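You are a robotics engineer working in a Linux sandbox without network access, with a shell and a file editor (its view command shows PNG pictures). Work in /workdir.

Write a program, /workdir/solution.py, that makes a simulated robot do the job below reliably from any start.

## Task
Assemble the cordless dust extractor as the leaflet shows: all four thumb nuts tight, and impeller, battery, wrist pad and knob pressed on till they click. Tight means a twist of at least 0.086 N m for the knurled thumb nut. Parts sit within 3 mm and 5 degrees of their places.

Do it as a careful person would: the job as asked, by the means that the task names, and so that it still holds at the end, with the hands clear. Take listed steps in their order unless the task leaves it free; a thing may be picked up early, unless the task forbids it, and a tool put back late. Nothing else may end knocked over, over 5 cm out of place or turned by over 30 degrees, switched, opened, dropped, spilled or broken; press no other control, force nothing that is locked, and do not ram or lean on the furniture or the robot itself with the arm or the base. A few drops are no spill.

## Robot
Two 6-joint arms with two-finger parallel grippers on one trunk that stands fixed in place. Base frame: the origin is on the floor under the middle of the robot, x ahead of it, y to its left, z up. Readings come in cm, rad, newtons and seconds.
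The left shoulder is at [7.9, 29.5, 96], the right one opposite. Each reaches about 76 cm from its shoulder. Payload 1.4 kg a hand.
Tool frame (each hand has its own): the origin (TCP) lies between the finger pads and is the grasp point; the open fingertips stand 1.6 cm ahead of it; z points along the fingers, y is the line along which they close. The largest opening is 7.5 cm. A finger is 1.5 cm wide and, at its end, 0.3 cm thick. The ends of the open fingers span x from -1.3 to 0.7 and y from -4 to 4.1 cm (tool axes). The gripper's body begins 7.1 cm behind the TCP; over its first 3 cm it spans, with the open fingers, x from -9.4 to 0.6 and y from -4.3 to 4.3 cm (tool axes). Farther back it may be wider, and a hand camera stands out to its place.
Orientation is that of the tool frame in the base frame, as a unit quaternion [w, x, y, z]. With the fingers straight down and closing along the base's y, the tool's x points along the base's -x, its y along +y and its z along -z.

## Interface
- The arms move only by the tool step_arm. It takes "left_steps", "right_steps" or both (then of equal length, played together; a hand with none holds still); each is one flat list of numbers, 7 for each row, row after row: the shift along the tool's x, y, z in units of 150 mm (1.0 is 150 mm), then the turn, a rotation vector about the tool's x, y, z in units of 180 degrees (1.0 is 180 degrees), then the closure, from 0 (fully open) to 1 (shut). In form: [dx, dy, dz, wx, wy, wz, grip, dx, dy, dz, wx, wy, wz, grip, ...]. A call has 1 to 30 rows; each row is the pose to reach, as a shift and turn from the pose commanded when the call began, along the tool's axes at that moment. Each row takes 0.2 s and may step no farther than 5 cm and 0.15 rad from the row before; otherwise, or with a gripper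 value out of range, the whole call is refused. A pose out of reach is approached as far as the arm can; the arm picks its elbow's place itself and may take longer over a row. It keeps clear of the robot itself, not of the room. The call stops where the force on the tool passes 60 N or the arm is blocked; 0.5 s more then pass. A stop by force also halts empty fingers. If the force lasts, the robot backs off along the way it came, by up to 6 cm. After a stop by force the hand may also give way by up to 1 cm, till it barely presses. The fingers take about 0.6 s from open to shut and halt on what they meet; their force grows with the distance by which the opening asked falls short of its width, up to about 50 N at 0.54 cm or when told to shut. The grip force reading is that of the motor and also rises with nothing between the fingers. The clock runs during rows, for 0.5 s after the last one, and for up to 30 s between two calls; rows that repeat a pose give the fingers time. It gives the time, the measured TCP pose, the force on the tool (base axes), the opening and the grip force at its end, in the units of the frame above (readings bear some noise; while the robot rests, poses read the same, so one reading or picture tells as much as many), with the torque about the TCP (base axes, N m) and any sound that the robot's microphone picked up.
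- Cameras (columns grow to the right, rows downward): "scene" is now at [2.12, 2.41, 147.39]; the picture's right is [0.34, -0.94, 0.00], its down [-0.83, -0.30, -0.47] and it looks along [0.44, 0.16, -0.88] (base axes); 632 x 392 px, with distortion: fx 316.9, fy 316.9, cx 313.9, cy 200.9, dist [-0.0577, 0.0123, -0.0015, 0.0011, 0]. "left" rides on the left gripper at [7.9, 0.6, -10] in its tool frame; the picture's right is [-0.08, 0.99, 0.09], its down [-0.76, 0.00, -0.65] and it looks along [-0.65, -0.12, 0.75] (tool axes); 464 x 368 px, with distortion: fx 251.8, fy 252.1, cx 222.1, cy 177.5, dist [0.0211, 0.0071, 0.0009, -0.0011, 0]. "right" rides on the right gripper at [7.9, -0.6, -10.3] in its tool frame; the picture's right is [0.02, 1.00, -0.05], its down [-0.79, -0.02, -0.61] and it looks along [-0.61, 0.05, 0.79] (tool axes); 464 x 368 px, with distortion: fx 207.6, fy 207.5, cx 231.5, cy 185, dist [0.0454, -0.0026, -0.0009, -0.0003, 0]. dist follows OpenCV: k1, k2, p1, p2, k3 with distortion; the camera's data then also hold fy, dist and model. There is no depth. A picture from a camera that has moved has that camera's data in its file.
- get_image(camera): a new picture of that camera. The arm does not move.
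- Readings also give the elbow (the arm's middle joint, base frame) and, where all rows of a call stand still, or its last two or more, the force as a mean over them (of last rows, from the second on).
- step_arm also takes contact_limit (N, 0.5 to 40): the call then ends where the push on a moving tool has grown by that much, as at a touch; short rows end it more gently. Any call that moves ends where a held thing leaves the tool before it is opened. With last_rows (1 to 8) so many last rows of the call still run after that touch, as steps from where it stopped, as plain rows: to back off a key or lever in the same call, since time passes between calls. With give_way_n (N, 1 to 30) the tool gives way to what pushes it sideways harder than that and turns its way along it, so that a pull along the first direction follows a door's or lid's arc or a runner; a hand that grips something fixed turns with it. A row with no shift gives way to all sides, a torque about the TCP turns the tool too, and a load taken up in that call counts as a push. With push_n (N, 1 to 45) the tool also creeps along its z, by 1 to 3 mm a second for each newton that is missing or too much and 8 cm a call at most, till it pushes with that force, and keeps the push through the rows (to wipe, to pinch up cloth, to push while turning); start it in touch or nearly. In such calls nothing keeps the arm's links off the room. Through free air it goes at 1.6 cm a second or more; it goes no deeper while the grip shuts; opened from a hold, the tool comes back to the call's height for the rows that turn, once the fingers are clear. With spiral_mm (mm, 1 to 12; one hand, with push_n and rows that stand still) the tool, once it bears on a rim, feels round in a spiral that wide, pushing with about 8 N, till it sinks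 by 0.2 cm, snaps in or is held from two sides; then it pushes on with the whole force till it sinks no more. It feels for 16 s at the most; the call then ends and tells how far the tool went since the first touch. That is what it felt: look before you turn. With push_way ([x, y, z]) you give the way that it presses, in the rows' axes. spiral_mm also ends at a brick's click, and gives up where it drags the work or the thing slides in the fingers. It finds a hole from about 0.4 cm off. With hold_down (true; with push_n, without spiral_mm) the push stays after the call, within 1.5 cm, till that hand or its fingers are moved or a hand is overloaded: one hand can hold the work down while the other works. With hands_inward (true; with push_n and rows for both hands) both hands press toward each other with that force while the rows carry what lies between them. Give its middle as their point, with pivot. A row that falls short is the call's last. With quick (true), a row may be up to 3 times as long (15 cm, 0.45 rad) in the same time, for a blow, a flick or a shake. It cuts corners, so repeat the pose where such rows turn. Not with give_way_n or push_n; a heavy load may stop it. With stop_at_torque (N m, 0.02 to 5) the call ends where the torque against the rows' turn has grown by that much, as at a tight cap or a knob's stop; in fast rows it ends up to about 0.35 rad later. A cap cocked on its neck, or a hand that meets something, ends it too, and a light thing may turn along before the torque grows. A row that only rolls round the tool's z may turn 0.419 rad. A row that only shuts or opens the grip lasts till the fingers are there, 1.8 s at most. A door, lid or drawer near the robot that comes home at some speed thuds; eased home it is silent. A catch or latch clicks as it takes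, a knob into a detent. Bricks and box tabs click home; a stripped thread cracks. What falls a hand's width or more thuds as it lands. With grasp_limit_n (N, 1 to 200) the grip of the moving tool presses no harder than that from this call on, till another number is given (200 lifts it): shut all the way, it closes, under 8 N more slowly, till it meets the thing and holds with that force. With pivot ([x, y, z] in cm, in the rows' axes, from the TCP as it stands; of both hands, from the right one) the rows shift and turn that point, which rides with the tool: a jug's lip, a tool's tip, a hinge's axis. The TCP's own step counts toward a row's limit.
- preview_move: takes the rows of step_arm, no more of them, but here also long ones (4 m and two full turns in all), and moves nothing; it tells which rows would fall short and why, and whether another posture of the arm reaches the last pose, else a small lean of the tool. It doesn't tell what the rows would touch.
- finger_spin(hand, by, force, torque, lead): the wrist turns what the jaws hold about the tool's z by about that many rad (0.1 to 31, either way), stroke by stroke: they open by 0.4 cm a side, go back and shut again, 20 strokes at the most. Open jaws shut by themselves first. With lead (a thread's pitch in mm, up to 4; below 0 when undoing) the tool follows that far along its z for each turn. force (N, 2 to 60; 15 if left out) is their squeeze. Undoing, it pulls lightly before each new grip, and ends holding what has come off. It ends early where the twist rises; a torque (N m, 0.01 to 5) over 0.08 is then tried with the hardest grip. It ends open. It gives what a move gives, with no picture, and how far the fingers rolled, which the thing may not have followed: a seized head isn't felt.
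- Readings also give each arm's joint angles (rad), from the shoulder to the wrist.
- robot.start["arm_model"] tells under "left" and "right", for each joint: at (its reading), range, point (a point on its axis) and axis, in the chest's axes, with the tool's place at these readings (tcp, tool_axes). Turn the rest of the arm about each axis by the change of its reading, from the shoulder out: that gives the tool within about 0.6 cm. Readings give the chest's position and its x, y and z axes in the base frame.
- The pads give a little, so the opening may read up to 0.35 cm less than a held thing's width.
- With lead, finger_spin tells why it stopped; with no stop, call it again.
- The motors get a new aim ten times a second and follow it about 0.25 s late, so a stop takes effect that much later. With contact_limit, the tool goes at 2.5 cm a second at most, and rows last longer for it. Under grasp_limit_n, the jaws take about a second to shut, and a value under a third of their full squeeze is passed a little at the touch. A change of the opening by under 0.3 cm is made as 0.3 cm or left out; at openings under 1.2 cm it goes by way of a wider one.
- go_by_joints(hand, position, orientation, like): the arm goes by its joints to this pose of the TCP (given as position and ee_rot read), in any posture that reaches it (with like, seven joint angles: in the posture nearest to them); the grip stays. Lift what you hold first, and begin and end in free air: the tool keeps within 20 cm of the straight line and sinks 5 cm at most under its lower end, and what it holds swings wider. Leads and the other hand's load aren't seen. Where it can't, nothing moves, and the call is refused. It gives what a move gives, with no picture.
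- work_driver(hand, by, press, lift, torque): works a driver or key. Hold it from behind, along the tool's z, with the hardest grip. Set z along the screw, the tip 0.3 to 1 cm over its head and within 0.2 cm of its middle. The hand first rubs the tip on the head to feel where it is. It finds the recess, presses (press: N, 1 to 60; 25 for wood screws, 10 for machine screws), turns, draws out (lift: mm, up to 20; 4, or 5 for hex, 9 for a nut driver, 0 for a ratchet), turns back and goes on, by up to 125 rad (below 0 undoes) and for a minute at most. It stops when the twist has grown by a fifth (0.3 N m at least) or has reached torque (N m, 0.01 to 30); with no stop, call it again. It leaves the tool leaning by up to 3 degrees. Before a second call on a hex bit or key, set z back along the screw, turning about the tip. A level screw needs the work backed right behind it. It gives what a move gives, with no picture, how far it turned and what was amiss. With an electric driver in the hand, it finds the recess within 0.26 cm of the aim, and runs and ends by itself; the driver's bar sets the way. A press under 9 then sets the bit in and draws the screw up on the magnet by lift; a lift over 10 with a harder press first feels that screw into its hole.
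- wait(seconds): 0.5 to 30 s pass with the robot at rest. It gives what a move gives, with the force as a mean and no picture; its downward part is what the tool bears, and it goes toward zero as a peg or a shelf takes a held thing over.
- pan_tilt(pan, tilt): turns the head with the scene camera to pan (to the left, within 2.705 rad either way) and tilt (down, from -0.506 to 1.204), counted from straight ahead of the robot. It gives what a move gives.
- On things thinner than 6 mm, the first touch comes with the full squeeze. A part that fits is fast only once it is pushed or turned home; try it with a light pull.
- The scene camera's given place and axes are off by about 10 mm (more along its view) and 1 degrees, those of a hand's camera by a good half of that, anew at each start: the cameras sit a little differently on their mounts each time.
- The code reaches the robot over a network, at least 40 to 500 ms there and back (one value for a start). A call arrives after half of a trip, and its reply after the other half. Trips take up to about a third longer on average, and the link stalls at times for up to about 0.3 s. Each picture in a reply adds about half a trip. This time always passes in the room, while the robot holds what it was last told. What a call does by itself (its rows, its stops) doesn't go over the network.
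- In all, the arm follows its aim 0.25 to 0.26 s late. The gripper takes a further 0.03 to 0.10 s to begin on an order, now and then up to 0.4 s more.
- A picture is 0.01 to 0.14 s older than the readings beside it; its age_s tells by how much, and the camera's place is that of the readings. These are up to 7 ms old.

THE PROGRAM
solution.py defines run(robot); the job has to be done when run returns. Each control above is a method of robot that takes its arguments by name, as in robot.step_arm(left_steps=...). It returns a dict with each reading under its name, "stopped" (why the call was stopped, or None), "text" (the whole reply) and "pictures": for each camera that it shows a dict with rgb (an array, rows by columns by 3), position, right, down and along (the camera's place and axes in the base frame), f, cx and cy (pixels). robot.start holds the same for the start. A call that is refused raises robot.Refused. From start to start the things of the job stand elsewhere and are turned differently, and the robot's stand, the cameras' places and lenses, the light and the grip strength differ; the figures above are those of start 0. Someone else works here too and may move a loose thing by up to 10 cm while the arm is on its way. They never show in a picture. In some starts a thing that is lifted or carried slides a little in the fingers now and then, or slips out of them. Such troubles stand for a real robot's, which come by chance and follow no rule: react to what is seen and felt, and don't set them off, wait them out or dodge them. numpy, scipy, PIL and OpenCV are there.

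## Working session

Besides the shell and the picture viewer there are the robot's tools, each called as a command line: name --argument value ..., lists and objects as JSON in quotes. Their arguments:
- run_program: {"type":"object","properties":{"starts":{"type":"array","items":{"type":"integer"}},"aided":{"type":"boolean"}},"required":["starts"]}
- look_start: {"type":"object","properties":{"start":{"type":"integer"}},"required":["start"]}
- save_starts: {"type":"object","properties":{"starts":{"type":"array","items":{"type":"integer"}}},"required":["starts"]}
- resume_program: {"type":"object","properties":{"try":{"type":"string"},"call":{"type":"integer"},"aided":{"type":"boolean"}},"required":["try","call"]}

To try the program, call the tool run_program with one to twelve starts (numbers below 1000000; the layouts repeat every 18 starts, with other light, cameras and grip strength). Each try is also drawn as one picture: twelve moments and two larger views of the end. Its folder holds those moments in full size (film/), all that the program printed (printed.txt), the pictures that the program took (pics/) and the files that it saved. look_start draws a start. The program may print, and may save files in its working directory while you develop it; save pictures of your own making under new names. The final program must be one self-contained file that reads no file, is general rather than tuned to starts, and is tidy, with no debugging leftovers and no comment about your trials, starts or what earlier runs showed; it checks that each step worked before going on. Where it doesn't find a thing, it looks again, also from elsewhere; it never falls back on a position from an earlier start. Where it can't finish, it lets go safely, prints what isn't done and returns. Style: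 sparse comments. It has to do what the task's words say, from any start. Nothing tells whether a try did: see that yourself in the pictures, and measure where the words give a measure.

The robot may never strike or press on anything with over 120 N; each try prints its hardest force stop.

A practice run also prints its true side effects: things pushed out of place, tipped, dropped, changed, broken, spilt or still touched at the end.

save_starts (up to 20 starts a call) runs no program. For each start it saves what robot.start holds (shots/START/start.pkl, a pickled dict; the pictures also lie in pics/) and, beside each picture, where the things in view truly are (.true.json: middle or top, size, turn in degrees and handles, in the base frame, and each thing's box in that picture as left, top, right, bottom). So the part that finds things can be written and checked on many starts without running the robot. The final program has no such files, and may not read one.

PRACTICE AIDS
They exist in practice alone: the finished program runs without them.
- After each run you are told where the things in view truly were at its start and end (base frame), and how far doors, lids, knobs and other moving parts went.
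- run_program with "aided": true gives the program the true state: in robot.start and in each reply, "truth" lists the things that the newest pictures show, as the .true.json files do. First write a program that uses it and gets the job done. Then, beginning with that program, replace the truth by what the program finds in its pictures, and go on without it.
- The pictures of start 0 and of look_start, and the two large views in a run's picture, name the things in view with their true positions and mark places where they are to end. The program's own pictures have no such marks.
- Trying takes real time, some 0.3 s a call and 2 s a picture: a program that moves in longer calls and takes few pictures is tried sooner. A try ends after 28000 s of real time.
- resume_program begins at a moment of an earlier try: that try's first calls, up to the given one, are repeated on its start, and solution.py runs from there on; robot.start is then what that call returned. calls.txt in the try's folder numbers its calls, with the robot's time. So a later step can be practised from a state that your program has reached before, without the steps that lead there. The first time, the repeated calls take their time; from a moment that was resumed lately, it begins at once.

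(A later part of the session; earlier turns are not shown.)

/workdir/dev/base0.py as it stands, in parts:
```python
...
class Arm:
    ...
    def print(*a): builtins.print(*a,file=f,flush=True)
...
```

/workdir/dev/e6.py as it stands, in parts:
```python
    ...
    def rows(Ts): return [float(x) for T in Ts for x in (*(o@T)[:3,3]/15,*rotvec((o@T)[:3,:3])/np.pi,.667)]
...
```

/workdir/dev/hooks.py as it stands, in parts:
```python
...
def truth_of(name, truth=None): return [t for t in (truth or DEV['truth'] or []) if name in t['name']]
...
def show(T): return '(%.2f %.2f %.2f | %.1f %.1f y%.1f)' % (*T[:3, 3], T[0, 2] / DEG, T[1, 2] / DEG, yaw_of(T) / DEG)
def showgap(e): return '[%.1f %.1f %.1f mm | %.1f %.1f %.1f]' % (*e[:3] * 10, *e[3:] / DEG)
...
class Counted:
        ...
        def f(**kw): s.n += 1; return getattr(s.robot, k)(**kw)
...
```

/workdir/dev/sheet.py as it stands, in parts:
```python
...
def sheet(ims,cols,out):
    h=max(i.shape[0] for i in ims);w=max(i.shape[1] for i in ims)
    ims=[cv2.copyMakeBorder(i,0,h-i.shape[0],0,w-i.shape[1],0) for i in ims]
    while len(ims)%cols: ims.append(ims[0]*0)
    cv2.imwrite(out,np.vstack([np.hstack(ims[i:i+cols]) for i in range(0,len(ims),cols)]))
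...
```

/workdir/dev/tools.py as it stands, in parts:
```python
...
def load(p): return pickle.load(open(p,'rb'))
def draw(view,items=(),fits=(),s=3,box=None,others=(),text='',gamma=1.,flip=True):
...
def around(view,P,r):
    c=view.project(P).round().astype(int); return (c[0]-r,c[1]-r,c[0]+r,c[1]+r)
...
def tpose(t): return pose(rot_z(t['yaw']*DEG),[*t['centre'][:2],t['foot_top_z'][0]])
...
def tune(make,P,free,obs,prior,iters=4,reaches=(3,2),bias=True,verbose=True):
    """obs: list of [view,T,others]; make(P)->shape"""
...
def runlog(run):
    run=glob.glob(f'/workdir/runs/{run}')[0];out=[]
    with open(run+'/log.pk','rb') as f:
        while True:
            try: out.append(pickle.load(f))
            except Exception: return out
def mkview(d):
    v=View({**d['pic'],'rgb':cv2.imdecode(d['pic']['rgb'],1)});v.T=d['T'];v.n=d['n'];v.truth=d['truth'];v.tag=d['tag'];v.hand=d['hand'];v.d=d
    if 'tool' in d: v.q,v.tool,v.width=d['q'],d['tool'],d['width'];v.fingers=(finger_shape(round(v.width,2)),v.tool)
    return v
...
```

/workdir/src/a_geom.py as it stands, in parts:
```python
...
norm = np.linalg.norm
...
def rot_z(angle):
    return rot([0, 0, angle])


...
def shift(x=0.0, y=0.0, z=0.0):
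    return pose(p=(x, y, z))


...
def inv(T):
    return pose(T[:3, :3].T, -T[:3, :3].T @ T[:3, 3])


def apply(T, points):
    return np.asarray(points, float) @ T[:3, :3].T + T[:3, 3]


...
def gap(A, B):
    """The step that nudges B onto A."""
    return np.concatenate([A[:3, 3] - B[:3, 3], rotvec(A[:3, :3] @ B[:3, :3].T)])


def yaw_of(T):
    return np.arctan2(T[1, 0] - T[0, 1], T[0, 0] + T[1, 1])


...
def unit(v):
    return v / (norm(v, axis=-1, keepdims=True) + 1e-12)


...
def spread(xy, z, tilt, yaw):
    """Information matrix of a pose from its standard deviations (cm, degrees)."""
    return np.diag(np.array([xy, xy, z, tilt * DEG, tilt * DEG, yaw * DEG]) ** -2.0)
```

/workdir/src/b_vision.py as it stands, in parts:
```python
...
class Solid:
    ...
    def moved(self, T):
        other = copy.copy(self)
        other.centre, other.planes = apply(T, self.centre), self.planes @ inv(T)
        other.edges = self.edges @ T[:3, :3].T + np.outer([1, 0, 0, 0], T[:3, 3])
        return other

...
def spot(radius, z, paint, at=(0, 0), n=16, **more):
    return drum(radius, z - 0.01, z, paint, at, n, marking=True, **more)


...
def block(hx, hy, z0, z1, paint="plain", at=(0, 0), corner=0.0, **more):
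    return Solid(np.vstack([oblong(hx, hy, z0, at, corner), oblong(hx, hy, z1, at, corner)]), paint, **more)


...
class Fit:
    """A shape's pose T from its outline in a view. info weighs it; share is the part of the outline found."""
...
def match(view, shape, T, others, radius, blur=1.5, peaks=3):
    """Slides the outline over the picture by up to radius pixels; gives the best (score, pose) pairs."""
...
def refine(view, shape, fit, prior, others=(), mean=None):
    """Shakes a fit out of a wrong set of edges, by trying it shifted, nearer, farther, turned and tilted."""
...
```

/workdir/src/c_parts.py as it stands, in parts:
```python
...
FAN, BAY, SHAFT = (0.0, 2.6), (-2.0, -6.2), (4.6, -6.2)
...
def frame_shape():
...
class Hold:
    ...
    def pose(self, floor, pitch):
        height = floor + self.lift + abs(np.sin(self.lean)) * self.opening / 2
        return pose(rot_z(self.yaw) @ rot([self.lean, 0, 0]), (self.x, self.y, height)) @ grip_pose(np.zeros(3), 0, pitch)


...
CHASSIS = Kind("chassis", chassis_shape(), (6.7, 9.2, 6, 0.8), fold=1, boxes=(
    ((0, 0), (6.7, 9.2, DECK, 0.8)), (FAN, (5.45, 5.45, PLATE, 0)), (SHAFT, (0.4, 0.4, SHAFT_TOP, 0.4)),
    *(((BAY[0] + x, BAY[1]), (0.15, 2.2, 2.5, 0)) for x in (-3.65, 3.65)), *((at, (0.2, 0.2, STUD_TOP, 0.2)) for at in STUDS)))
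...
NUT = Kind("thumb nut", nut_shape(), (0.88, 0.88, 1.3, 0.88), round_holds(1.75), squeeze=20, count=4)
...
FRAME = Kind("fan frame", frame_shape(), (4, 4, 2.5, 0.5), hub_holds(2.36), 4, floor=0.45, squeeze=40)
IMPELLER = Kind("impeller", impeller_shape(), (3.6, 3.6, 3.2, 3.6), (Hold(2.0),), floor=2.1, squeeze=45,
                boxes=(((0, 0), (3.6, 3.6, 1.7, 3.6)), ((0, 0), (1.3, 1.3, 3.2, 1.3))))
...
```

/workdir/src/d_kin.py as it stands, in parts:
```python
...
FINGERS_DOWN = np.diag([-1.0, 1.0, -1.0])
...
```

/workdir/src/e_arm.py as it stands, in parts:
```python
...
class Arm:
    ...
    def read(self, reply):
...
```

View /workdir/v/a.png

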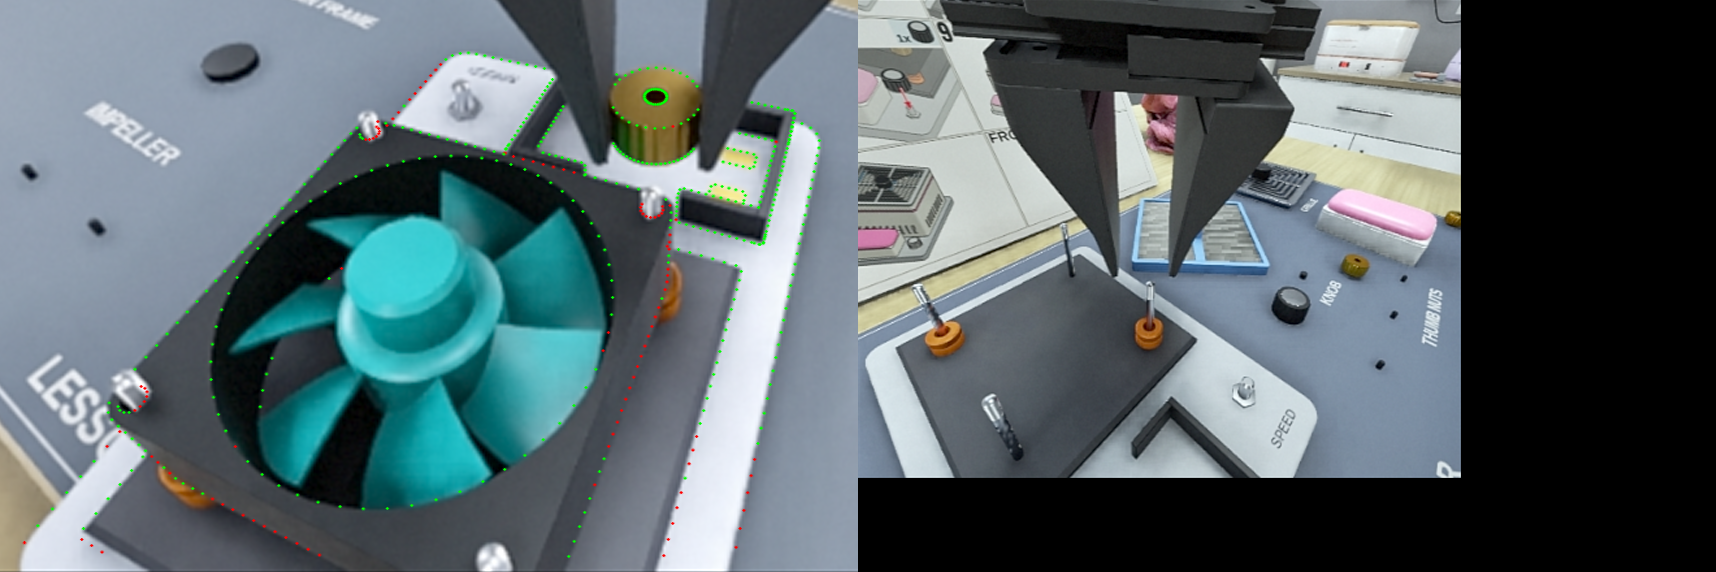

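```bash
cd /workdir && sed -n 95,290p src/b_vision.py
```

```text
    """A picture with its lens; T is the pose of the camera in the frame that things are given in."""

    def __init__(self, picture):
        self.rgb = np.asarray(picture["rgb"], np.float32)
        self.focal = np.array([picture["f"], picture.get("fy", picture["f"])])
        self.middle = np.array([picture["cx"], picture["cy"]])
        self.dist = np.asarray(picture.get("dist", np.zeros(5)), float)
        u, _, vt = np.linalg.svd(np.c_[picture["right"], picture["down"], picture["along"]])
        self.given = pose(u @ vt, picture["position"])
        self.T = self.given
        self.slopes, self.fingers = {}, ([], np.eye(4))
        self.size = np.array(self.rgb.shape[1::-1])

    def project(self, points):
        c = (np.asarray(points, float) - self.T[:3, 3]) @ self.T[:3, :3]
        depth = np.maximum(c[..., 2], 1e-3)
        x, y = np.clip(c[..., 0] / depth, -2, 2), np.clip(c[..., 1] / depth, -2, 2)
        k1, k2, p1, p2, k3 = self.dist
        r2 = np.minimum(x * x + y * y, 2.6)
        k = 1 + r2 * (k1 + r2 * (k2 + r2 * k3))
        bent = np.stack([x * k + 2 * p1 * x * y + p2 * (r2 + 2 * x * x),
                         y * k + p1 * (r2 + 2 * y * y) + 2 * p2 * x * y], -1)
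        return bent * self.focal + self.middle

    def rays(self, pixels):
        flat = ((np.asarray(pixels, float) - self.middle) / self.focal).reshape(-1, 1, 2)
        xy = cv2.undistortPoints(flat, np.eye(3), self.dist)[:, 0]
        return unit(np.c_[xy, np.ones(len(xy))]) @ self.T[:3, :3].T

    def on_level(self, pixels, z):
        rays = self.rays(pixels)
        return self.T[:3, 3] + rays * ((z - self.T[2, 3]) / np.minimum(rays[:, 2:], -1e-3))

    def inside(self, pixels, margin=3):
        return ((pixels > margin) & (pixels < self.size - 1 - margin)).all(-1)

    def sample(self, pixels, image=None):
        grid = np.asarray(pixels, np.float32)
        return cv2.remap(self.rgb if image is None else image, grid, None, cv2.INTER_CUBIC,
                         borderMode=cv2.BORDER_REPLICATE)


def first_hit(eye, rays, bodies):
    """Distance to, and paint of, the nearest solid of bodies (pairs of shape and pose) on each ray."""
    reach, paint = np.full(len(rays), np.inf), np.full(len(rays), -1)
    for shape, T in bodies:
        local_eye, local_rays = (eye - T[:3, 3]) @ T[:3, :3], rays @ T[:3, :3]
        for solid in shape:
            if not solid.marking:
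                t = solid.hit(local_eye, local_rays)
                paint[t < reach] = solid.paint
                reach = np.minimum(reach, t)
    return reach, paint


def outline(view, shape, T, others=()):
    """The visible outline of a shape: its own points, their outward pixel normals and their paints."""
    eye = apply(inv(T), view.T[:3, 3])
    rows = []
    for solid in shape:
        p, along, one, other = solid.edges.transpose(1, 0, 2)
        sight = p - eye
        rim = (one * sight).sum(1) * (other * sight).sum(1) < 0
        out = unit(np.cross(along[rim], sight[rim]))
        out *= np.sign((out * (p[rim] - solid.centre)).sum(1))[:, None]
        rows.append(np.c_[p[rim], along[rim], out, np.tile([solid.paint, solid.marking], (rim.sum(), 1))])
    rows = np.vstack(rows)
    rows = rows[view.inside(view.project(apply(T, rows[:, :3])), 5)]
    p, along, out, paint, marking = rows[:, :3], rows[:, 3:6], rows[:, 6:9], rows[:, 9].astype(int), rows[:, 10] > 0
    depth = norm(p - eye, axis=1)
    pixel = (depth / view.focal[0])[:, None]
    seen = np.ones(len(p), bool)
    glaring = [solid for solid in shape if solid.paint == MIRROR]
    for offset, bodies in ((2.0, [(shape, T), *others]), (0.1, [(shape, T)]), (-2.0, [(glaring, T), *others])):
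        reach, behind = first_hit(view.T[:3, 3], unit(p + offset * pixel * out - eye) @ T[:3, :3].T, bodies)
        seen &= reach > depth - 0.1 - 3 * abs(offset) * pixel[:, 0]
        if offset > 0:
            seen &= (behind != paint) | marking
    p, along, out = p[seen], along[seen], out[seen]
    at = view.project(apply(T, p))
    tangent = unit(view.project(apply(T, p + 0.01 * along)) - at)
    normal = tangent[:, ::-1] * [1, -1]
    normal *= np.sign((normal * (view.project(apply(T, p + 0.01 * out)) - at)).sum(1))[:, None]
    return p, normal, paint[seen]


def edge_strength(view, at, normal, paint, steps):
    """How much each step along each normal looks like the edge of that paint (grey levels a pixel)."""
    line = at[:, None] + normal[:, None] * np.r_[steps[0] - 0.5, steps, steps[-1] + 0.5][:, None]
    side = (normal[:, ::-1] * [0.8, -0.8])[:, None]
    colour = (view.sample(line - side) + view.sample(line) + view.sample(line + side)) / 3
    fall = colour[:, :-2] - colour[:, 2:]
    strength = np.einsum("nsc,nc->ns", fall, PAINT_MIX[paint])
    strength[paint == MIRROR] = norm(fall[paint == MIRROR], axis=2) / 2
    return strength


def find_edges(view, at, normal, paint, reach):
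    steps = np.arange(-reach - 1, reach + 1.01, 0.5)
    strength = edge_strength(view, at, normal, paint, steps)
    a, b, c = strength[:, :-2], strength[:, 1:-1], strength[:, 2:]
    merit = np.sqrt(np.maximum(b, 0)) * (b >= a) * (b > c) * np.exp(-0.5 * (steps[1:-1] / reach) ** 2)
    n, k = np.arange(len(at)), merit.argmax(1)
    a, b, c = a[n, k], b[n, k], c[n, k]
    offset = steps[k + 1] + 0.25 * np.clip((a - c) / np.minimum(a - 2 * b + c, -1e-6), -1, 1)
    return offset, np.clip((b - 2) / 8, 0, 1) * (merit[n, k] > 0)


class Fit:
    """A shape's pose T from its outline in a view. info weighs it; share is the part of the outline found."""

    def __init__(self, view, shape, T, prior, others=(), reaches=(8, 5, 3, 2), mean=None):
        mean = T if mean is None else mean
        self.T, self.info, self.share, self.count, self.eye = T, np.zeros((6, 6)), 0.0, 0, view.T[:3, 3]
        for reach in reaches:
            p, normal, paint = outline(view, shape, T, others)
            if len(p) < 8:
                return
            at = view.project(apply(T, p))
            offset, trust = find_edges(view, at, normal, paint, reach)
            goal = (at * normal).sum(1) + offset
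            for width in (1.0, 0.5, 0.3, 0.25):
                world = apply(T, p)
                now = (view.project(world) * normal).sum(1)
                slope = (((view.project(world + 1e-3 * np.eye(3)[:, None]) * normal).sum(2) - now) / 1e-3).T
                J = np.c_[slope, np.cross(world - T[:3, 3], slope)]
                miss = goal - now
                weight = trust / (1 + (miss / (width * reach)) ** 2) ** 2 / (0.3 * reach) ** 2
                info = J.T @ (J * weight[:, None])
                T = nudge(T, np.linalg.solve(info + prior, J.T @ (weight * miss) + prior @ gap(mean, T)))
        found = (abs(miss) < 0.9) & (trust > 0.2)
        self.T, self.info, self.share, self.count = T, info, found.mean(), found.sum()
        self.points, self.normal, self.miss, self.trust = p, normal, miss, trust  #dev


def slopes(view, paint, blur):
    """Picture of the direction in which a paint fades, as complex numbers of length up to 1."""
    if (paint, blur) not in view.slopes:
        level = cv2.GaussianBlur(view.rgb @ PAINT_MIX[paint].astype(np.float32), (0, 0), blur)
        g = -(cv2.Sobel(level, -1, 1, 0) + 1j * cv2.Sobel(level, -1, 0, 1)) / 8
        view.slopes[paint, blur] = np.pad(g / (abs(g) + 4 / blur), 100)
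    return view.slopes[paint, blur]


def match(view, shape, T, others, radius, blur=1.5, peaks=3):
    """Slides the outline over the picture by up to radius pixels; gives the best (score, pose) pairs."""
    p, normal, paint = outline(view, shape, T, others)
    if len(p) < 8:
        return []
    pick = np.linspace(0, len(p) - 1, min(len(p), 140)).astype(int)
    at = view.project(apply(T, p[pick])).round().astype(int) + 100
    r = int(min(radius, 99))
    score = np.zeros((2 * r + 1, 2 * r + 1), np.float32)
    for (u, v), n, k in zip(at, normal[pick], paint[pick]):
        g = slopes(view, 0 if k == MIRROR else k, blur)[v - r:v + r + 1, u - r:u + r + 1]
        agree = g.real * np.float32(n[0]) + g.imag * np.float32(n[1])
        score += agree * (agree if k == MIRROR else np.maximum(agree, 0))
    score /= len(pick)
    middle = apply(T, p.mean(0))
    pixel, distance = view.project(middle), norm(middle - view.T[:3, 3])
    found = []
    for _ in range(peaks):
        v, u = np.unravel_index(score.argmax(), score.shape)
        moved = view.T[:3, 3] + view.rays(pixel + [u - r, v - r])[0] * distance
        found.append((float(score[v, u]), shift(*(moved - middle)) @ T))
        score[max(v - 4, 0):v + 5, max(u - 4, 0):u + 5] = 0
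    return found


def merit(fit):
    return fit.share * fit.count ** 0.3


def search(view, shape, guesses, prior, others=(), radius=30, tries=3, reaches=(7, 4, 3, 2), blur=1.5):
    """The best fit of a shape near any of the guessed poses, or None."""
    found = sorted((m for T in guesses for m in match(view, shape, T, others, radius, blur)), key=lambda m: -m[0])
    fits = [Fit(view, shape, T, prior, others, reaches) for _, T in found[:tries]]
    return max(fits, key=merit, default=None)


def refine(view, shape, fit, prior, others=(), mean=None):
    """Shakes a fit out of a wrong set of edges, by trying it shifted, nearer, farther, turned and tilted."""
    mean = fit.T if mean is None else mean
    ray = unit(fit.T[:3, 3] - fit.eye)
    across = unit(np.cross(ray, UP))
    ahead, still = np.cross(UP, across), np.zeros(3)
    shakes = [(0.4 * ahead, still), (0.8 * ahead, still), (0.6 * across, still), (0.7 * ray, still),
              (still, 0.05 * across), (0.5 * ray, 0.04 * across), (0.5 * ray, -0.04 * across), (still, 0.07 * UP)]
    while fit.share < 0.9:
        best = max((Fit(view, shape, nudge(fit.T, way * np.hstack(shake)), prior, others, (5, 3, 2, 2), mean)
                    for shake in shakes for way in (1, -1)), key=merit)
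        if merit(best) <= 1.02 * merit(fit):
            break
        fit = best
    return fit
```

```bash
cd /workdir && sed -n 81,100p dev/tools.py | cut -c1-250; python3 - <<'E'
exec(open('/workdir/dev/tools.py').read())
L=runlog('029_start62'); V={d['n']:d for d in L if d['kind']=='view'}
fr=[s.moved(shift(*FAN,2.9)) for s in FRAME.shape]
for n in (72,75,77,78,79,96,97,114,115):
    v=mkview(V[n]); f0=[d for d in L if d['kind']=='fit' and d['n']<=n and d['name']=='chassis'][-1]['T']; lev=pose(rot_z(yaw_of(f0)),(*f0[:2,3],75.885))
    imp=(IMPELLER.shape,lev@shift(*FAN,3.4)); out=[]
    for sh,ot in ((CHASSIS.shape,[(fr,lev)]),(CHASSIS.shape+fr,[])):
        for pr in (spread(.5,.05,.12,1.5),spread(.5,.5,2,1.5)):
            oth=[v.fingers,imp]+ot; f=Fit(v,sh,lev,pr,oth,(6,4,2,2),lev); f=refine(v,sh,f,pr,oth,lev)
            out.append('%.2f/%d %s'%(f.share,f.count,show(f.T)))
    print(n,*out)
E
```

```text
def mkview(d):
    v=View({**d['pic'],'rgb':cv2.imdecode(d['pic']['rgb'],1)});v.T=d['T'];v.n=d['n'];v.truth=d['truth'];v.tag=d['tag'];v.hand=d['hand'];v.d=d
    if 'tool' in d: v.q,v.tool,v.width=d['q'],d['tool'],d['width'];v.fingers=(finger_shape(round(v.width,2)),v.tool)
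    return v
def views(run,tag=None,ns=None): return [mkview(d) for d in runlog(run) if d['kind']=='view' and (tag is None or d['tag']==tag) and (ns is None or d['n'] in ns)]
def film(run,ns,out='v/a.png',cols=3,r=None,size=480,gamma=.75,at=(0,0,1.4)):
    L=runlog(run);ims=[]
    for n in ns:
        v=[mkview(d) for d in L if d['kind']=='view' and d['n']==n][0]
        F=[type('F',(),d) for d in L if d['kind']=='fit' and d['n']==n]
        if r and hasattr(v,'tool'): ims.append(draw(v,fits=F,s=size/2/r,box=around(v,apply(v.tool,at),r),text=f'{n} {v.tag}',gamma=gamma))
        else: ims.append(draw(v,fits=F,s=size/v.size[0],text=f'{n} {v.tag}',gamma=gamma,flip=hasattr(v,'tool')))
    sheet(ims,cols,'/workdir/'+out)
class Fake:
    Refused=Exception
    def __init__(s,n=0): s.start=load(f'/workdir/shots/{n}/start.pkl')
def say(*a): print(*[round(float(x),2) if isinstance(x,(float,np.floating)) else x for x in a])
def keep(*a,**k): pass

NAMES={'chassis':CHASSIS,'damper':DAMPER,'thumb nut':NUT,'knob':KNOB,'fan frame':FRAME,'impeller':IMPELLER,'battery':BATTERY,'wrist pad':PAD,'hood':HOOD,'filter':FILTER,'grille':GRILLE}
72 0.97/317 (38.55 -14.69 75.85 | -0.1 0.1 y94.3) 0.97/317 (38.55 -14.69 75.85 | -0.2 0.1 y94.3) 0.81/453 (38.44 -14.72 75.95 | -0.0 -0.0 y94.7) 0.82/462 (38.47 -14.71 75.93 | -0.2 -0.1 y94.6)
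75 0.94/291 (38.42 -14.78 75.88 | 0.0 0.1 y94.3) 0.94/291 (38.42 -14.78 75.89 | 0.1 0.2 y94.3) 0.75/396 (38.36 -14.79 75.96 | 0.0 0.1 y94.4) 0.77/409 (38.32 -14.83 76.02 | 0.3 -0.1 y94.7)
77 0.91/274 (38.50 -14.79 75.85 | 0.0 0.1 y94.2) 0.92/275 (38.49 -14.79 75.86 | 0.1 0.2 y94.2) 0.75/388 (38.40 -14.83 75.96 | 0.1 -0.0 y94.5) 0.74/385 (38.38 -14.85 75.99 | 0.3 -0.2 y94.7)
78 0.96/262 (38.54 -14.78 75.86 | 0.0 0.1 y94.2) 0.96/262 (38.54 -14.78 75.86 | 0.1 0.2 y94.2) 0.70/360 (38.47 -14.79 75.93 | -0.0 0.0 y94.3) 0.72/368 (38.43 -14.82 75.97 | 0.2 -0.2 y94.6)
79 0.99/363 (38.51 -14.65 75.85 | 0.1 0.0 y94.4) 0.99/363 (38.52 -14.66 75.83 | 0.3 0.3 y94.4) 0.85/451 (38.47 -14.62 76.00 | 0.2 -0.1 y94.6) 0.86/454 (38.47 -14.58 76.04 | 0.4 -0.4 y94.4)
96 0.93/279 (38.52 -14.74 75.89 | 0.0 0.1 y94.2) 0.93/279 (38.52 -14.74 75.90 | 0.0 0.1 y94.2) 0.77/402 (38.40 -14.78 76.02 | 0.1 -0.1 y94.5) 0.76/394 (38.39 -14.78 76.04 | 0.2 -0.2 y94.6)
97 0.96/261 (38.51 -14.74 75.85 | 0.0 0.0 y94.2) 0.97/262 (38.51 -14.74 75.85 | 0.1 0.1 y94.2) 0.71/365 (38.40 -14.76 75.95 | 0.0 -0.1 y94.3) 0.70/359 (38.40 -14.76 75.96 | 0.1 -0.2 y94.4)
114 0.93/278 (38.51 -14.76 75.87 | 0.0 0.1 y94.2) 0.93/278 (38.51 -14.76 75.87 | 0.0 0.1 y94.2) 0.78/400 (38.40 -14.79 75.99 | 0.1 -0.1 y94.5) 0.76/394 (38.39 -14.80 76.01 | 0.2 -0.2 y94.6)
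115 0.97/262 (38.52 -14.75 75.86 | 0.0 0.1 y94.2) 0.97/261 (38.52 -14.76 75.87 | 0.1 0.1 y94.2) 0.74/379 (38.43 -14.77 75.95 | 0.0 -0.0 y94.3) 0.74/376 (38.41 -14.78 75.98 | 0.2 -0.2 y94.4)
```

```bash
cd /workdir && grep -h "CONFIRM.*frame" runs/029_*/out.txt | cut -c1-110; for s in 55 56 59 62 63 66 67 68; do echo $s $(awk '/STEP 6/,/STEP 10/' runs/029_start$s/out.txt | grep -B8 PECK | grep -E "base|PECK" | grep -B1 PECK | grep -v '^--' | sed -E 's/.*base [0-9]+ ([0-9.]+) .*\[[^ ]+ [^ ]+ ([^ ]+) mm.*/|\1 z\2/; s/.*PECK.*\[(.*) mm \|.*TRUE\((.*) mm.*/b(\1) t(\2)/'); done; python3 - <<'E'
exec(open('/workdir/dev/tools.py').read())
L=runlog('029_start62'); V={d['n']:d for d in L if d['kind']=='view'}
ims=[]
for n in (72,77,79,97):
    v=mkview(V[n]); f0=[d for d in L if d['kind']=='fit' and d['n']<=n and d['name']=='chassis'][-1]['T']; lev=pose(rot_z(yaw_of(f0)),(*f0[:2,3],75.885))
    imp=(IMPELLER.shape,lev@shift(*FAN,3.4)); fr=(FRAME.shape,lev@shift(*FAN,2.9))
    pr=spread(.5,.05,.12,1.5); oth=[v.fingers,imp,fr]; c=refine(v,CHASSIS.shape,Fit(v,CHASSIS.shape,lev,pr,oth,(6,4,2,2),lev),pr,oth,lev)
    T=c.T@shift(*FAN,2.9); pr=spread(.5,.5,.2,1); oth=[v.fingers,imp,(CHASSIS.shape,c.T)]
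    f=refine(v,FRAME.shape,Fit(v,FRAME.shape,T,pr,oth,(6,4,2,2)),pr,oth,T); print(n,f.share,f.count,showgap(gap(f.T,T)))
    ims.append(draw(v,items=[(FRAME.shape,T)],others=oth,s=2.6,box=around(v,apply(T,(0,0,2)),115),gamma=.6))
sheet(ims[1:3],2,'v/a.png')
E
```

```text
 385.6 CONFIRM 70 fan frame (0.8, 249, 0.06, 0.1) TRUE(0.6 0.1 -0.0 mm y-180 t0)
 518.9 CONFIRM 79 fan frame (0.6, 191, 0.03, 0.3) TRUE(0.3 0.4 0.0 mm y90 t0)
 421.8 CONFIRM 59 fan frame (0.7, 224, 0.04, 0.1) TRUE(0.3 0.1 -0.0 mm y-90 t0)
 362.4 CONFIRM 65 fan frame (0.78, 248, 0.04, 0.2) TRUE(-1.1 1.1 0.0 mm y180 t0)
 321.4 CONFIRM 56 fan frame (0.74, 230, 0.02, 0.4) TRUE(-0.2 -0.9 0.0 mm y-180 t0)
 363.4 CONFIRM 61 fan frame (0.66, 213, 0.07, 0.7) TRUE(0.5 0.0 -0.0 mm y-90 t0)
 418.2 CONFIRM 56 fan frame (0.66, 211, 0.02, 0.2) TRUE(0.2 0.2 0.0 mm y-90 t0)
 545.5 CONFIRM 79 fan frame (0.78, 252, 0.03, 0.2) TRUE(0.1 -0.8 0.0 mm y180 t0)
55 |0.75 z0.1 b(-0.1 0.3 -0.1) t(0.2 -0.1 -0.0) |0.72 z-0.7 b(-0.2 0.9 -0.1) t(0.1 0.2 -0.0) |0.79 z-0.1 b(0.5 -0.1 0.3) t(0.4 0.5 -0.0) |0.77 z-0.0 b(0.4 0.2 -0.2) t(-0.2 0.6 -0.0)
56 |0.75 z-0.0 b(-0.4 -0.3 -0.7) t(0.4 1.1 1.0) |0.82 z1.1 b(0.3 4.4 -1.0) t(0.3 8.2 -1.0) |0.78 z0.7 b(0.9 2.7 -0.2) t(0.8 6.1 2.0) |0.82 z1.7 b(-0.5 -0.3 -1.0) t(0.4 -2.5 2.0) |0.61 z-0.2 b(-0.8 -0.7 0.2) t(-0.1 0.3 1.0) |0.75 z-0.3 b(-0.1 0.8 -0.5) t(-0.0 0.1 1.0)
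59 |0.72 z1.0 b(-0.1 -0.6 -0.6) t(0.7 -0.2 -0.0) |0.73 z-0.3 b(0.4 0.3 -0.5) t(-0.2 0.4 -0.0) |0.78 z0.4 b(0.2 -0.4 -0.4) t(-1.0 -0.3 -0.0) |0.92 z0.2 b(0.1 0.4 -0.9) t(0.6 0.5 -0.0)
62 |0.78 z0.8 b(-0.3 0.9 -0.1) t(-0.8 3.3 2.0) |0.8 z1.4 b(-0.7 0.7 -0.7) t(-0.9 2.3 2.0) |0.81 z1.1 b(-0.3 0.0 -0.4) t(-0.9 2.3 2.0)
63 |0.82 z0.6 b(-1.2 0.7 -0.6) t(0.3 0.3 -1.0) |0.69 z0.8 b(-0.1 0.3 -0.9) t(0.1 -1.1 0.0)
66 |0.75 z0.0 b(-0.6 -0.1 0.3) t(-0.1 0.1 -0.0) |0.73 z1.3 b(-0.1 -0.9 -0.1) t(-0.8 -2.1 2.0) |0.76 z1.5 b(-1.3 0.6 -0.8) t(0.7 0.6 -0.0) |0.81 z0.1 b(0.6 0.7 0.0) t(-0.6 0.4 -0.0)
67 |0.71 z0.4 b(-0.2 -0.2 -0.5) t(0.3 -0.0 -0.0) |0.76 z1.7 b(-0.3 -0.7 -0.7) t(-2.3 -2.4 1.0) |0.68 z0.6 b(1.2 2.0 -0.5) t(-0.1 -0.9 -0.0)
68 |0.76 z-0.6 b(0.3 0.4 0.2) t(0.3 -0.0 -0.0) |0.63 z0.8 b(-0.3 1.6 -1.0) t(-0.1 -0.1 -0.0) |0.76 z1.5 b(0.6 -1.1 -0.6) t(1.7 -2.9 2.0)
72 0.7647058823529411 195 [-1.8 -0.9 1.9 mm | 0.0 0.2 0.0]
77 0.6736401673640168 161 [-1.1 -1.1 1.8 mm | 0.0 0.2 0.2]
79 0.7202380952380952 121 [-0.4 0.5 2.1 mm | -0.1 -0.0 0.1]
97 0.6486486486486487 168 [-1.3 -1.1 1.8 mm | 0.0 0.2 0.0]
```

View /workdir/v/a.png

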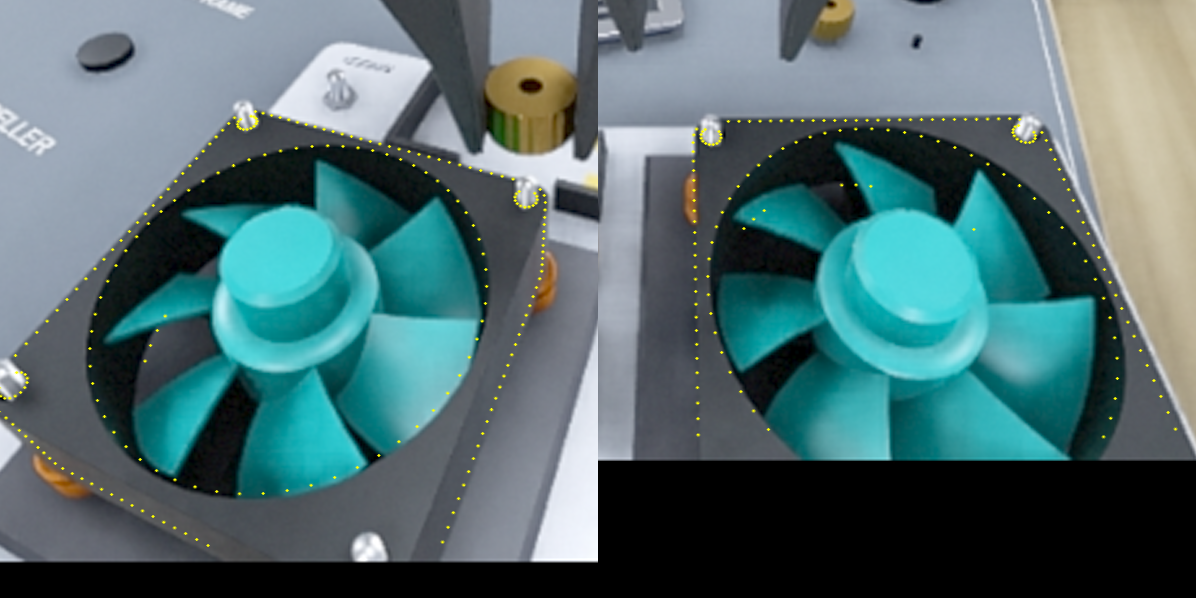

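```bash
cd /workdir && sed -n 1,93p src/b_vision.py | grep -v '^$' | cut -c1-170; cat > /tmp/mk.py <<'E'
exec(open('/workdir/dev/tools.py').read())
D=[]
for run in sorted(glob.glob('runs/029_*')+glob.glob('runs/019_*')+glob.glob('runs/018_*')):
    if not os.path.exists(run+'/log.pk'): continue
    L=runlog(run[5:]); V=[d for d in L if d['kind']=='view']; F={}
    for d in L:
        if d['kind']=='fit': F.setdefault(d['n'],{})[d['name']]=d['T']
    for a,b in zip(V,V[1:]):
        f=F.get(a['n'],{})
        if a['tag']=='put thumb nut' and 'chassis' in f and 'thumb nut' in f and b['n'] not in F and b['tag']==a['tag'] and truth_of('chassis',a['truth']) and a['width']<2:
            cp=load(sorted(glob.glob(run+'/cp_s*'))[0]); D.append((run[5:],a,f,cp['board'][2,3]+.9))
print(len(D)); pickle.dump(D,open('/tmp/nutviews.pkl','wb'))
E
python3 /tmp/mk.py
```

```text
# ---------------------------------------------------------------- shapes and outline fitting
# For each paint: the mix of R, G and B that is higher inside its outline than outside.
PAINTS = {
    "dark": (-.33, -.33, -.33), "light": (.33, .33, .33), "orange": (1, -1.1, 0), "brass": (.65, 0, -1.1),
    "teal": (-1, .7, .3), "blue": (-.6, -.4, 1), "sky": (-.7, 0, 1), "pink": (.8, -1.2, .4), "paper": (.2, -.3, -.6),
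    "white": (0, .25, .75), "mirror": (0, 0, 0), "plain": (0, 0, 0),
}
PAINT_NAMES = list(PAINTS)
PAINT_MIX = np.array(list(PAINTS.values()), float)
MIRROR = PAINT_NAMES.index("mirror")
class Solid:
    """A convex piece of a thing. A marking hides nothing; keep picks the edge points to follow."""
    def __init__(self, corners, paint="plain", marking=False, keep=None, step=0.2):
        corners = np.asarray(corners, float)
        self.paint = PAINT_NAMES.index(paint)
        self.marking = marking
        hull = ConvexHull(corners)
        self.planes = np.unique(hull.equations.round(5), axis=0)
        self.centre = corners.mean(0)
        self.radius = norm(corners - self.centre, axis=1).max()
        edges = []
        for i, (face, neighbours) in enumerate(zip(hull.simplices, hull.neighbors)):
            for k, j in enumerate(neighbours):
                one, other = hull.equations[i, :3], hull.equations[j, :3]
                if j > i and one @ other < 0.9999:
                    a, b = corners[np.delete(face, k)]
                    n = max(1, round(norm(b - a) / step)) if norm(b - a) > 0.03 else 0
                    edges += [(a + (b - a) * (m + 0.5) / n, unit(b - a), one, other) for m in range(n)]
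        self.edges = np.array(edges)
        if paint == "plain":
            self.edges = self.edges[:0]
        elif keep is not None:
            self.edges = self.edges[keep(*self.edges[:, 0].T)]
    def moved(self, T):
        other = copy.copy(self)
        other.centre, other.planes = apply(T, self.centre), self.planes @ inv(T)
        other.edges = self.edges @ T[:3, :3].T + np.outer([1, 0, 0, 0], T[:3, 3])
        return other
    def hit(self, eye, rays):
        """How far along each unit ray from eye this solid begins (inf where it is missed)."""
        reach = np.full(len(rays), np.inf)
        to_centre = self.centre - eye
        near = to_centre @ to_centre - (rays @ to_centre) ** 2 < self.radius ** 2
        if near.any():
            slope = rays[near] @ self.planes[:, :3].T + 1e-12
            t = -(self.planes[:, :3] @ eye + self.planes[:, 3]) / slope
            enter, leave = np.where(slope < 0, t, 0).max(1), np.where(slope > 0, t, np.inf).min(1)
            reach[near] = np.where(enter < leave, enter, np.inf)
        return reach
def ring(radius, z, at=(0, 0), n=32):
    a = np.arange(n) * 2 * np.pi / n
    return np.c_[at[0] + radius * np.cos(a), at[1] + radius * np.sin(a), np.full(n, z)]
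def oblong(hx, hy, z, at=(0, 0), corner=0.0):
    a = np.linspace(0, np.pi / 2, 5 if corner else 1)
    quarter = np.c_[hx - corner + corner * np.cos(a), hy - corner + corner * np.sin(a)]
    xy = np.vstack([quarter * s for s in itertools.product((1, -1), repeat=2)]) + at
    return np.c_[xy, np.full(len(xy), z)]
def turned(profile, paint, n=32, **more):
    return Solid(np.vstack([ring(radius, z, n=n) for radius, z in profile]), paint, **more)
def rounded(profile, paint, **more):
    return Solid(np.vstack([oblong(hx, hy, z, corner=corner) for hx, hy, corner, z in profile]), paint, **more)
def spot(radius, z, paint, at=(0, 0), n=16, **more):
    return drum(radius, z - 0.01, z, paint, at, n, marking=True, **more)
def patch(hx, hy, z, paint, at=(0, 0), corner=0.0, **more):
    return block(hx, hy, z - 0.01, z, paint, at, corner, marking=True, **more)
def drum(radius, z0, z1, paint="plain", at=(0, 0), n=32, **more):
    return Solid(np.vstack([ring(radius, z0, at, n), ring(radius, z1, at, n)]), paint, **more)
def block(hx, hy, z0, z1, paint="plain", at=(0, 0), corner=0.0, **more):
    return Solid(np.vstack([oblong(hx, hy, z0, at, corner), oblong(hx, hy, z1, at, corner)]), paint, **more)
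143
```

```bash
cd /workdir && cat > /tmp/fr.py <<'E'
exec(open('/workdir/dev/tools.py').read())
D=load('/tmp/nutviews.pkl'); obs=[]; pr=spread(.5,.05,.12,1.5)
for run,d,f,level in D:
    v=mkview(d); f0=f['chassis']; lev=pose(rot_z(yaw_of(f0)),(*f0[:2,3],level))
    imp=(IMPELLER.shape,lev@shift(*FAN,3.4)); fr=(FRAME.shape,lev@shift(*FAN,2.9)); C=tpose(truth_of('chassis',v.truth)[0])
    nuts=[(NUT.shape,lev@inv(C)@tpose(t)) for t in truth_of('nut',v.truth)]
    oth=[v.fingers,imp,fr]+nuts; c=refine(v,CHASSIS.shape,Fit(v,CHASSIS.shape,f0,pr,oth,(6,4,2,2),lev),pr,oth,lev)
    rel=(inv(c.T)@f['thumb nut'])[:3,3]; tr=min(((inv(C)@tpose(t))[:3,3] for t in truth_of('nut',v.truth)),key=lambda p:norm(p-rel))
    obs.append((run,d,c.T,c.share,c.count,nuts,f,lev,tr))
pickle.dump(obs,open('/tmp/nutobs.pkl','wb'))
print(np.percentile([o[3] for o in obs],[0,5,25,50]),np.percentile([o[4] for o in obs],[0,5,25,50]))
def err(T,o):
    v=o[1]; e=(inv(T)@o[6]['thumb nut'])[:3,3]-o[8]; return rot_z(-yaw_of(inv(T)@v['tool']@pose(FINGERS_DOWN)))@e*10
for nm,E in (('logged',np.array([err(o[6]['chassis'],o) for o in obs])),('chassis only',np.array([err(o[2],o) for o in obs]))):
    print(nm,'mean',E.mean(0),'sd',E.std(0),'pct',np.percentile(norm(E[:,:2],axis=1),[50,90,95,99,100]))
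def make(P):
    s=frame_shape(); s[0]=block(P['h'],P['h'],P['z0'],P['z1'],'dark',corner=.48,marking=True,step=.25); s[2]=spot(P['r'],P['z2'],'mirror',n=64,step=.4); return s
O=[[mkview(o[1]),o[2]@shift(*FAN,2.9),None,o[2]@shift(*FAN,2.9)] for o in obs if o[3]>.9 and o[4]>200]
for a,o in zip(O,[o for o in obs if o[3]>.9 and o[4]>200]): a[2]=[a[0].fingers,(IMPELLER.shape,o[2]@shift(*FAN,3.4))]+o[5]
print(len(O)); tune(make,dict(h=4,z0=0,z1=2.5,r=3.76,z2=2.5),['h','z0','z1','r','z2'],O,spread(.003,.003,.01,.01),iters=4,reaches=(4,))
E
time python3 /tmp/fr.py
```

```text
[0.56 0.9  0.96 0.98] [  6.   50.1 230.5 295. ]
logged mean [1.78 0.83 1.45] sd [3.96 6.87 8.74] pct [ 2.05  3.03  3.95 47.27 58.27]
chassis only mean [1.68 0.82 1.59] sd [3.96 6.87 8.71] pct [ 1.92  2.99  3.96 47.27 58.27]
103
0 [1.16 0.36] bias 0.012 0.038
1 [0.84 0.52] bias -0.021 0.013
2 [0.78 0.54] bias -0.039 0.006
3 [0.77 0.54] bias -0.051 {'h': 4.049, 'z0': 0.015, 'z1': 2.556, 'r': 3.81, 'z2': 2.546}
real	0m23.396s
user	0m23.286s
sys	0m0.178s
```

```bash
cd /workdir && cat > /tmp/fr2.py <<'E'
exec(open('/workdir/dev/tools.py').read())
obs=load('/tmp/nutobs.pkl'); R={}
for o in obs:
    v=o[1]; T=o[2]; W=rot_z(-yaw_of(inv(T)@v['tool']@pose(FINGERS_DOWN))); e=W@((inv(T)@o[6]['thumb nut'])[:3,3]-o[8])*10
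    t=min(truth_of('nut',v['truth']),key=lambda t:norm(np.array(t['centre'])-v['tool'][:3,3]))
    R.setdefault(o[0],[]).append('%s(%.1f %.1f %.1f t%d)'%(v['hand'][0],*e,t['tilt']))
for k in R:
    if k[:3]=='029' or k[-2:] in('t1','11'): print(k,*R[k][:7])
print(t)
E
python3 /tmp/fr2.py
```

```text
018_start11 l(1.5 -0.2 0.3 t1) l(2.9 -0.7 -2.1 t0) l(2.2 0.3 -0.0 t1) l(2.2 0.7 -0.5 t1) l(3.0 0.4 -0.6 t0) l(2.6 -0.1 -0.4 t1) l(2.3 0.5 -0.6 t0)
019_start1 r(1.0 -1.2 0.5 t2) r(0.8 -0.8 1.2 t2) r(0.6 0.2 0.6 t1) r(0.0 -0.7 1.3 t1)
019_start11 l(1.7 0.8 0.5 t2)
029_start55 r(0.3 -0.6 1.2 t2) r(-0.1 -0.3 1.2 t1) r(0.5 -0.5 1.3 t2) r(0.2 -0.5 1.4 t1)
029_start56 r(0.3 0.1 0.5 t2) r(-3.9 -0.6 2.2 t3) r(16.5 52.0 54.0 t0) r(2.5 -0.3 -0.7 t1) r(10.5 57.3 54.2 t0) r(0.8 0.6 0.8 t2) l(-2.7 0.9 0.6 t1)
029_start59 r(1.6 -0.6 -0.3 t1) r(1.5 -0.4 0.2 t1) r(1.0 0.9 -0.1 t2) r(0.7 -1.0 0.3 t1)
029_start62 r(1.1 0.3 -0.5 t2) r(-24.2 28.3 51.3 t90) r(1.3 -0.1 -0.8 t1) r(33.3 -3.9 48.7 t90) r(1.9 0.2 -0.9 t2) r(-2.5 -0.3 11.4 t44)
029_start63 r(1.7 0.1 0.7 t1) r(1.9 0.0 0.8 t2)
029_start66 l(0.4 0.2 0.8 t1) l(1.5 -0.6 0.1 t2) r(-0.8 -1.7 1.2 t1) r(0.2 -0.3 0.3 t1)
029_start67 l(0.2 0.2 0.9 t2) l(1.1 0.7 0.4 t1) l(1.4 -0.1 0.2 t2)
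029_start68 l(1.0 0.3 -0.1 t2) r(1.7 -0.3 1.0 t2) r(0.5 0.1 0.6 t0) r(1.0 0.4 0.8 t1)
{'name': 'knurled thumb nut', 'centre': [50.6, 6.5, 81.8], 'size': [1.8, 1.7, 1.3], 'yaw': -46.0, 'tilt': 1, 'foot_top_z': [81.1, 82.5]}
```

```bash
cd /workdir && cat > /tmp/fr3.py <<'E'
exec(open('/workdir/dev/tools.py').read())
import re
obs=load('/tmp/nutobs.pkl'); rows=[]
for o in obs:
    v=o[1]; T=o[2]; W=rot_z(-yaw_of(inv(T)@v['tool']@pose(FINGERS_DOWN))); e=W@((inv(T)@o[6]['thumb nut'])[:3,3]-o[8])*10
    if norm(e)>6: continue
    ray=unit(W@T[:3,:3].T@(o[6]['thumb nut'][:3,3]-v['T'][:3,3]))
    ls=[l for l in open(f'runs/{o[0]}/out.txt') if l.split() and re.match(r'[\d.]+$',l.split()[0]) and float(l.split()[0])<v['clock']]
    g=lambda k:[float(x) for x in re.findall(r'\[(\S+) (\S+) (\S+) mm',[l for l in ls if k in l][-1])[0]]
    rows.append((int(o[0][:3]),*e,e@ray,e@unit(np.cross(ray,[0,1,0])),g('dipped')[2],g('gripped')[2],o[4]))
R=np.array(rows)
for r in (18,19,29):
    A=R[R[:,0]==r]; print(r,len(A),'mean',A[:,1:8].mean(0),'sd',A[:,1:8].std(0),'mincount',np.sort(A[:,8])[:4])
    X=np.c_[A[:,6:8],np.ones(len(A))]; c=np.linalg.lstsq(X,A[:,1],rcond=None)[0]; print('  ex ~',c,(A[:,1]-X@c).std())
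print(R[R[:,0]==29][:,[1,6]].T.round(1))
E
python3 /tmp/fr3.py; dev/lg 029_start56 619 680 "PICK|dipped|gripped|held|base|line_up|PECK|started"
```

```text
18 84 mean [ 1.96 -0.09 -0.25  1.66  1.06  0.03  0.13] sd [1.11 0.5  1.02 1.48 0.38 1.06 0.18] mincount [126. 128. 131. 134.]
  ex ~ [-0.12 -0.73  2.05] 1.0896827321213272
19 21 mean [ 0.95 -0.26  0.53  0.38  1.02 -0.14  0.19] sd [1.13 0.52 0.6  1.21 0.42 1.5  0.26] mincount [37. 38. 50. 67.]
  ex ~ [0.19 1.73 0.64] 1.010370627353152
29 31 mean [ 0.63 -0.09  0.45  0.19  0.79  0.32  0.19] sd [1.27 0.54 0.71 1.36 0.49 1.11 0.25] mincount [ 6. 26. 36. 46.]
  ex ~ [-0.4  -2.3   1.19] 1.0365992469858554
[[ 0.3 -0.1  0.5  0.2  0.3 -3.9  2.5  0.8 -2.7 -0.4  1.1  1.6  1.5  1.   0.7  1.1  1.3  1.9  1.7  1.9  0.4  1.5 -0.8  0.2  0.2  1.1  1.4  1.   1.7  0.5  1. ]
 [ 1.   2.   2.2  0.5 -1.   2.3 -0.5 -1.2 -0.3 -0.3 -1.4 -0.3  0.3  0.6  1.6 -1.5 -1.4 -0.8 -0.6  0.1  1.7  1.6  1.5  0.5  0.5  1.3  1.1  1.1  0.   0.  -0.7]]
 619.6 base 94 0.97 442 [0.4 3.0 0.4 | 0.4 -0.3 0.5]
 619.6 PICK nut right (62.47 -30.04 73.36 | 0 0.1 y-0.3) pitch 29.94 0.0
 626.7 line_up [10.7 -0.3 0 | -0.2 -3.2 0.1] height 3.25 elbow 1.26
 629.5 line_up [1.7 1.0 0 | 0.1 -0.1 -0.0] height 1.09 elbow 1.28
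 632.0 line_up [0.4 1.0 0 | 0.1 0.2 -0.1] height 1.13 elbow 1.28
 634.6 dipped [1.0 -1.1 2.3 | -0.1 -0.6 0.1]
 636.9 gripped 1.7 18.5 [-0.6 0.8 0.7 | 0.3 0.2 0.1]
 643.5 held 98 nut 0.93 105 [1.9 -0.3 -1.1 | 0 0.1 -0.0]
 643.5 base 98 0.87 168 [-2.4 -5.4 3.1 | 0.2 0.2 0.1]
 643.5 line_up [2.5 -1.9 0 | 0.7 -1.1 -0.1] height 1.52 elbow 0.68
 645.8 held 99 nut 0.93 97 [-1.3 0 0.8 | 0 -0.1 0.0]
 645.8 base 99 0.78 188 [2.5 1.5 2.0 | 0.2 0 0.3]
 645.8 line_up [2.9 3.0 0 | 0.3 -0.5 0.3] height 0.15 elbow 0.77
 651.5 held 100 nut 0.95 99 [0.0 0 0 | 0 -0.1 0.0]
 651.5 base 100 0.78 158 [-0.6 1.0 1.4 | 0.1 0.1 -0.1]
 651.5 line_up [-0.7 1.1 0 | -0.1 0.1 -0.1] height 1.25 elbow 0.74
 659.7 held 101 nut 0.93 96 [0 0 0.0 | 0 -0.1 0.0]
 659.7 base 101 0.82 164 [-0.1 -1.7 1.1 | 0.2 0.2 0.3]
 659.7 line_up [-0.2 -0.7 0 | 0.2 0.3 0.2] height 1.18 elbow 0.74
 664.6 PECK 0 height -0.1 [0.3 4.4 -1.0 | 0.6 -0.4 -0.2] TRUE(0.3 8.2 -1.0 y-7 t1)
 667.4 started 0.6 0.07
 670.2 base 103 0.71 10 [5.0 7.9 0.1 | 0 0 -0.3]
 678.9 base 104 0.97 174 [0.1 1.8 0.2 | 0 -0.1 -0.1]
 678.9 base 105 0.99 402 [-1.1 0.1 0.2 | 0 0 -0.5]
```

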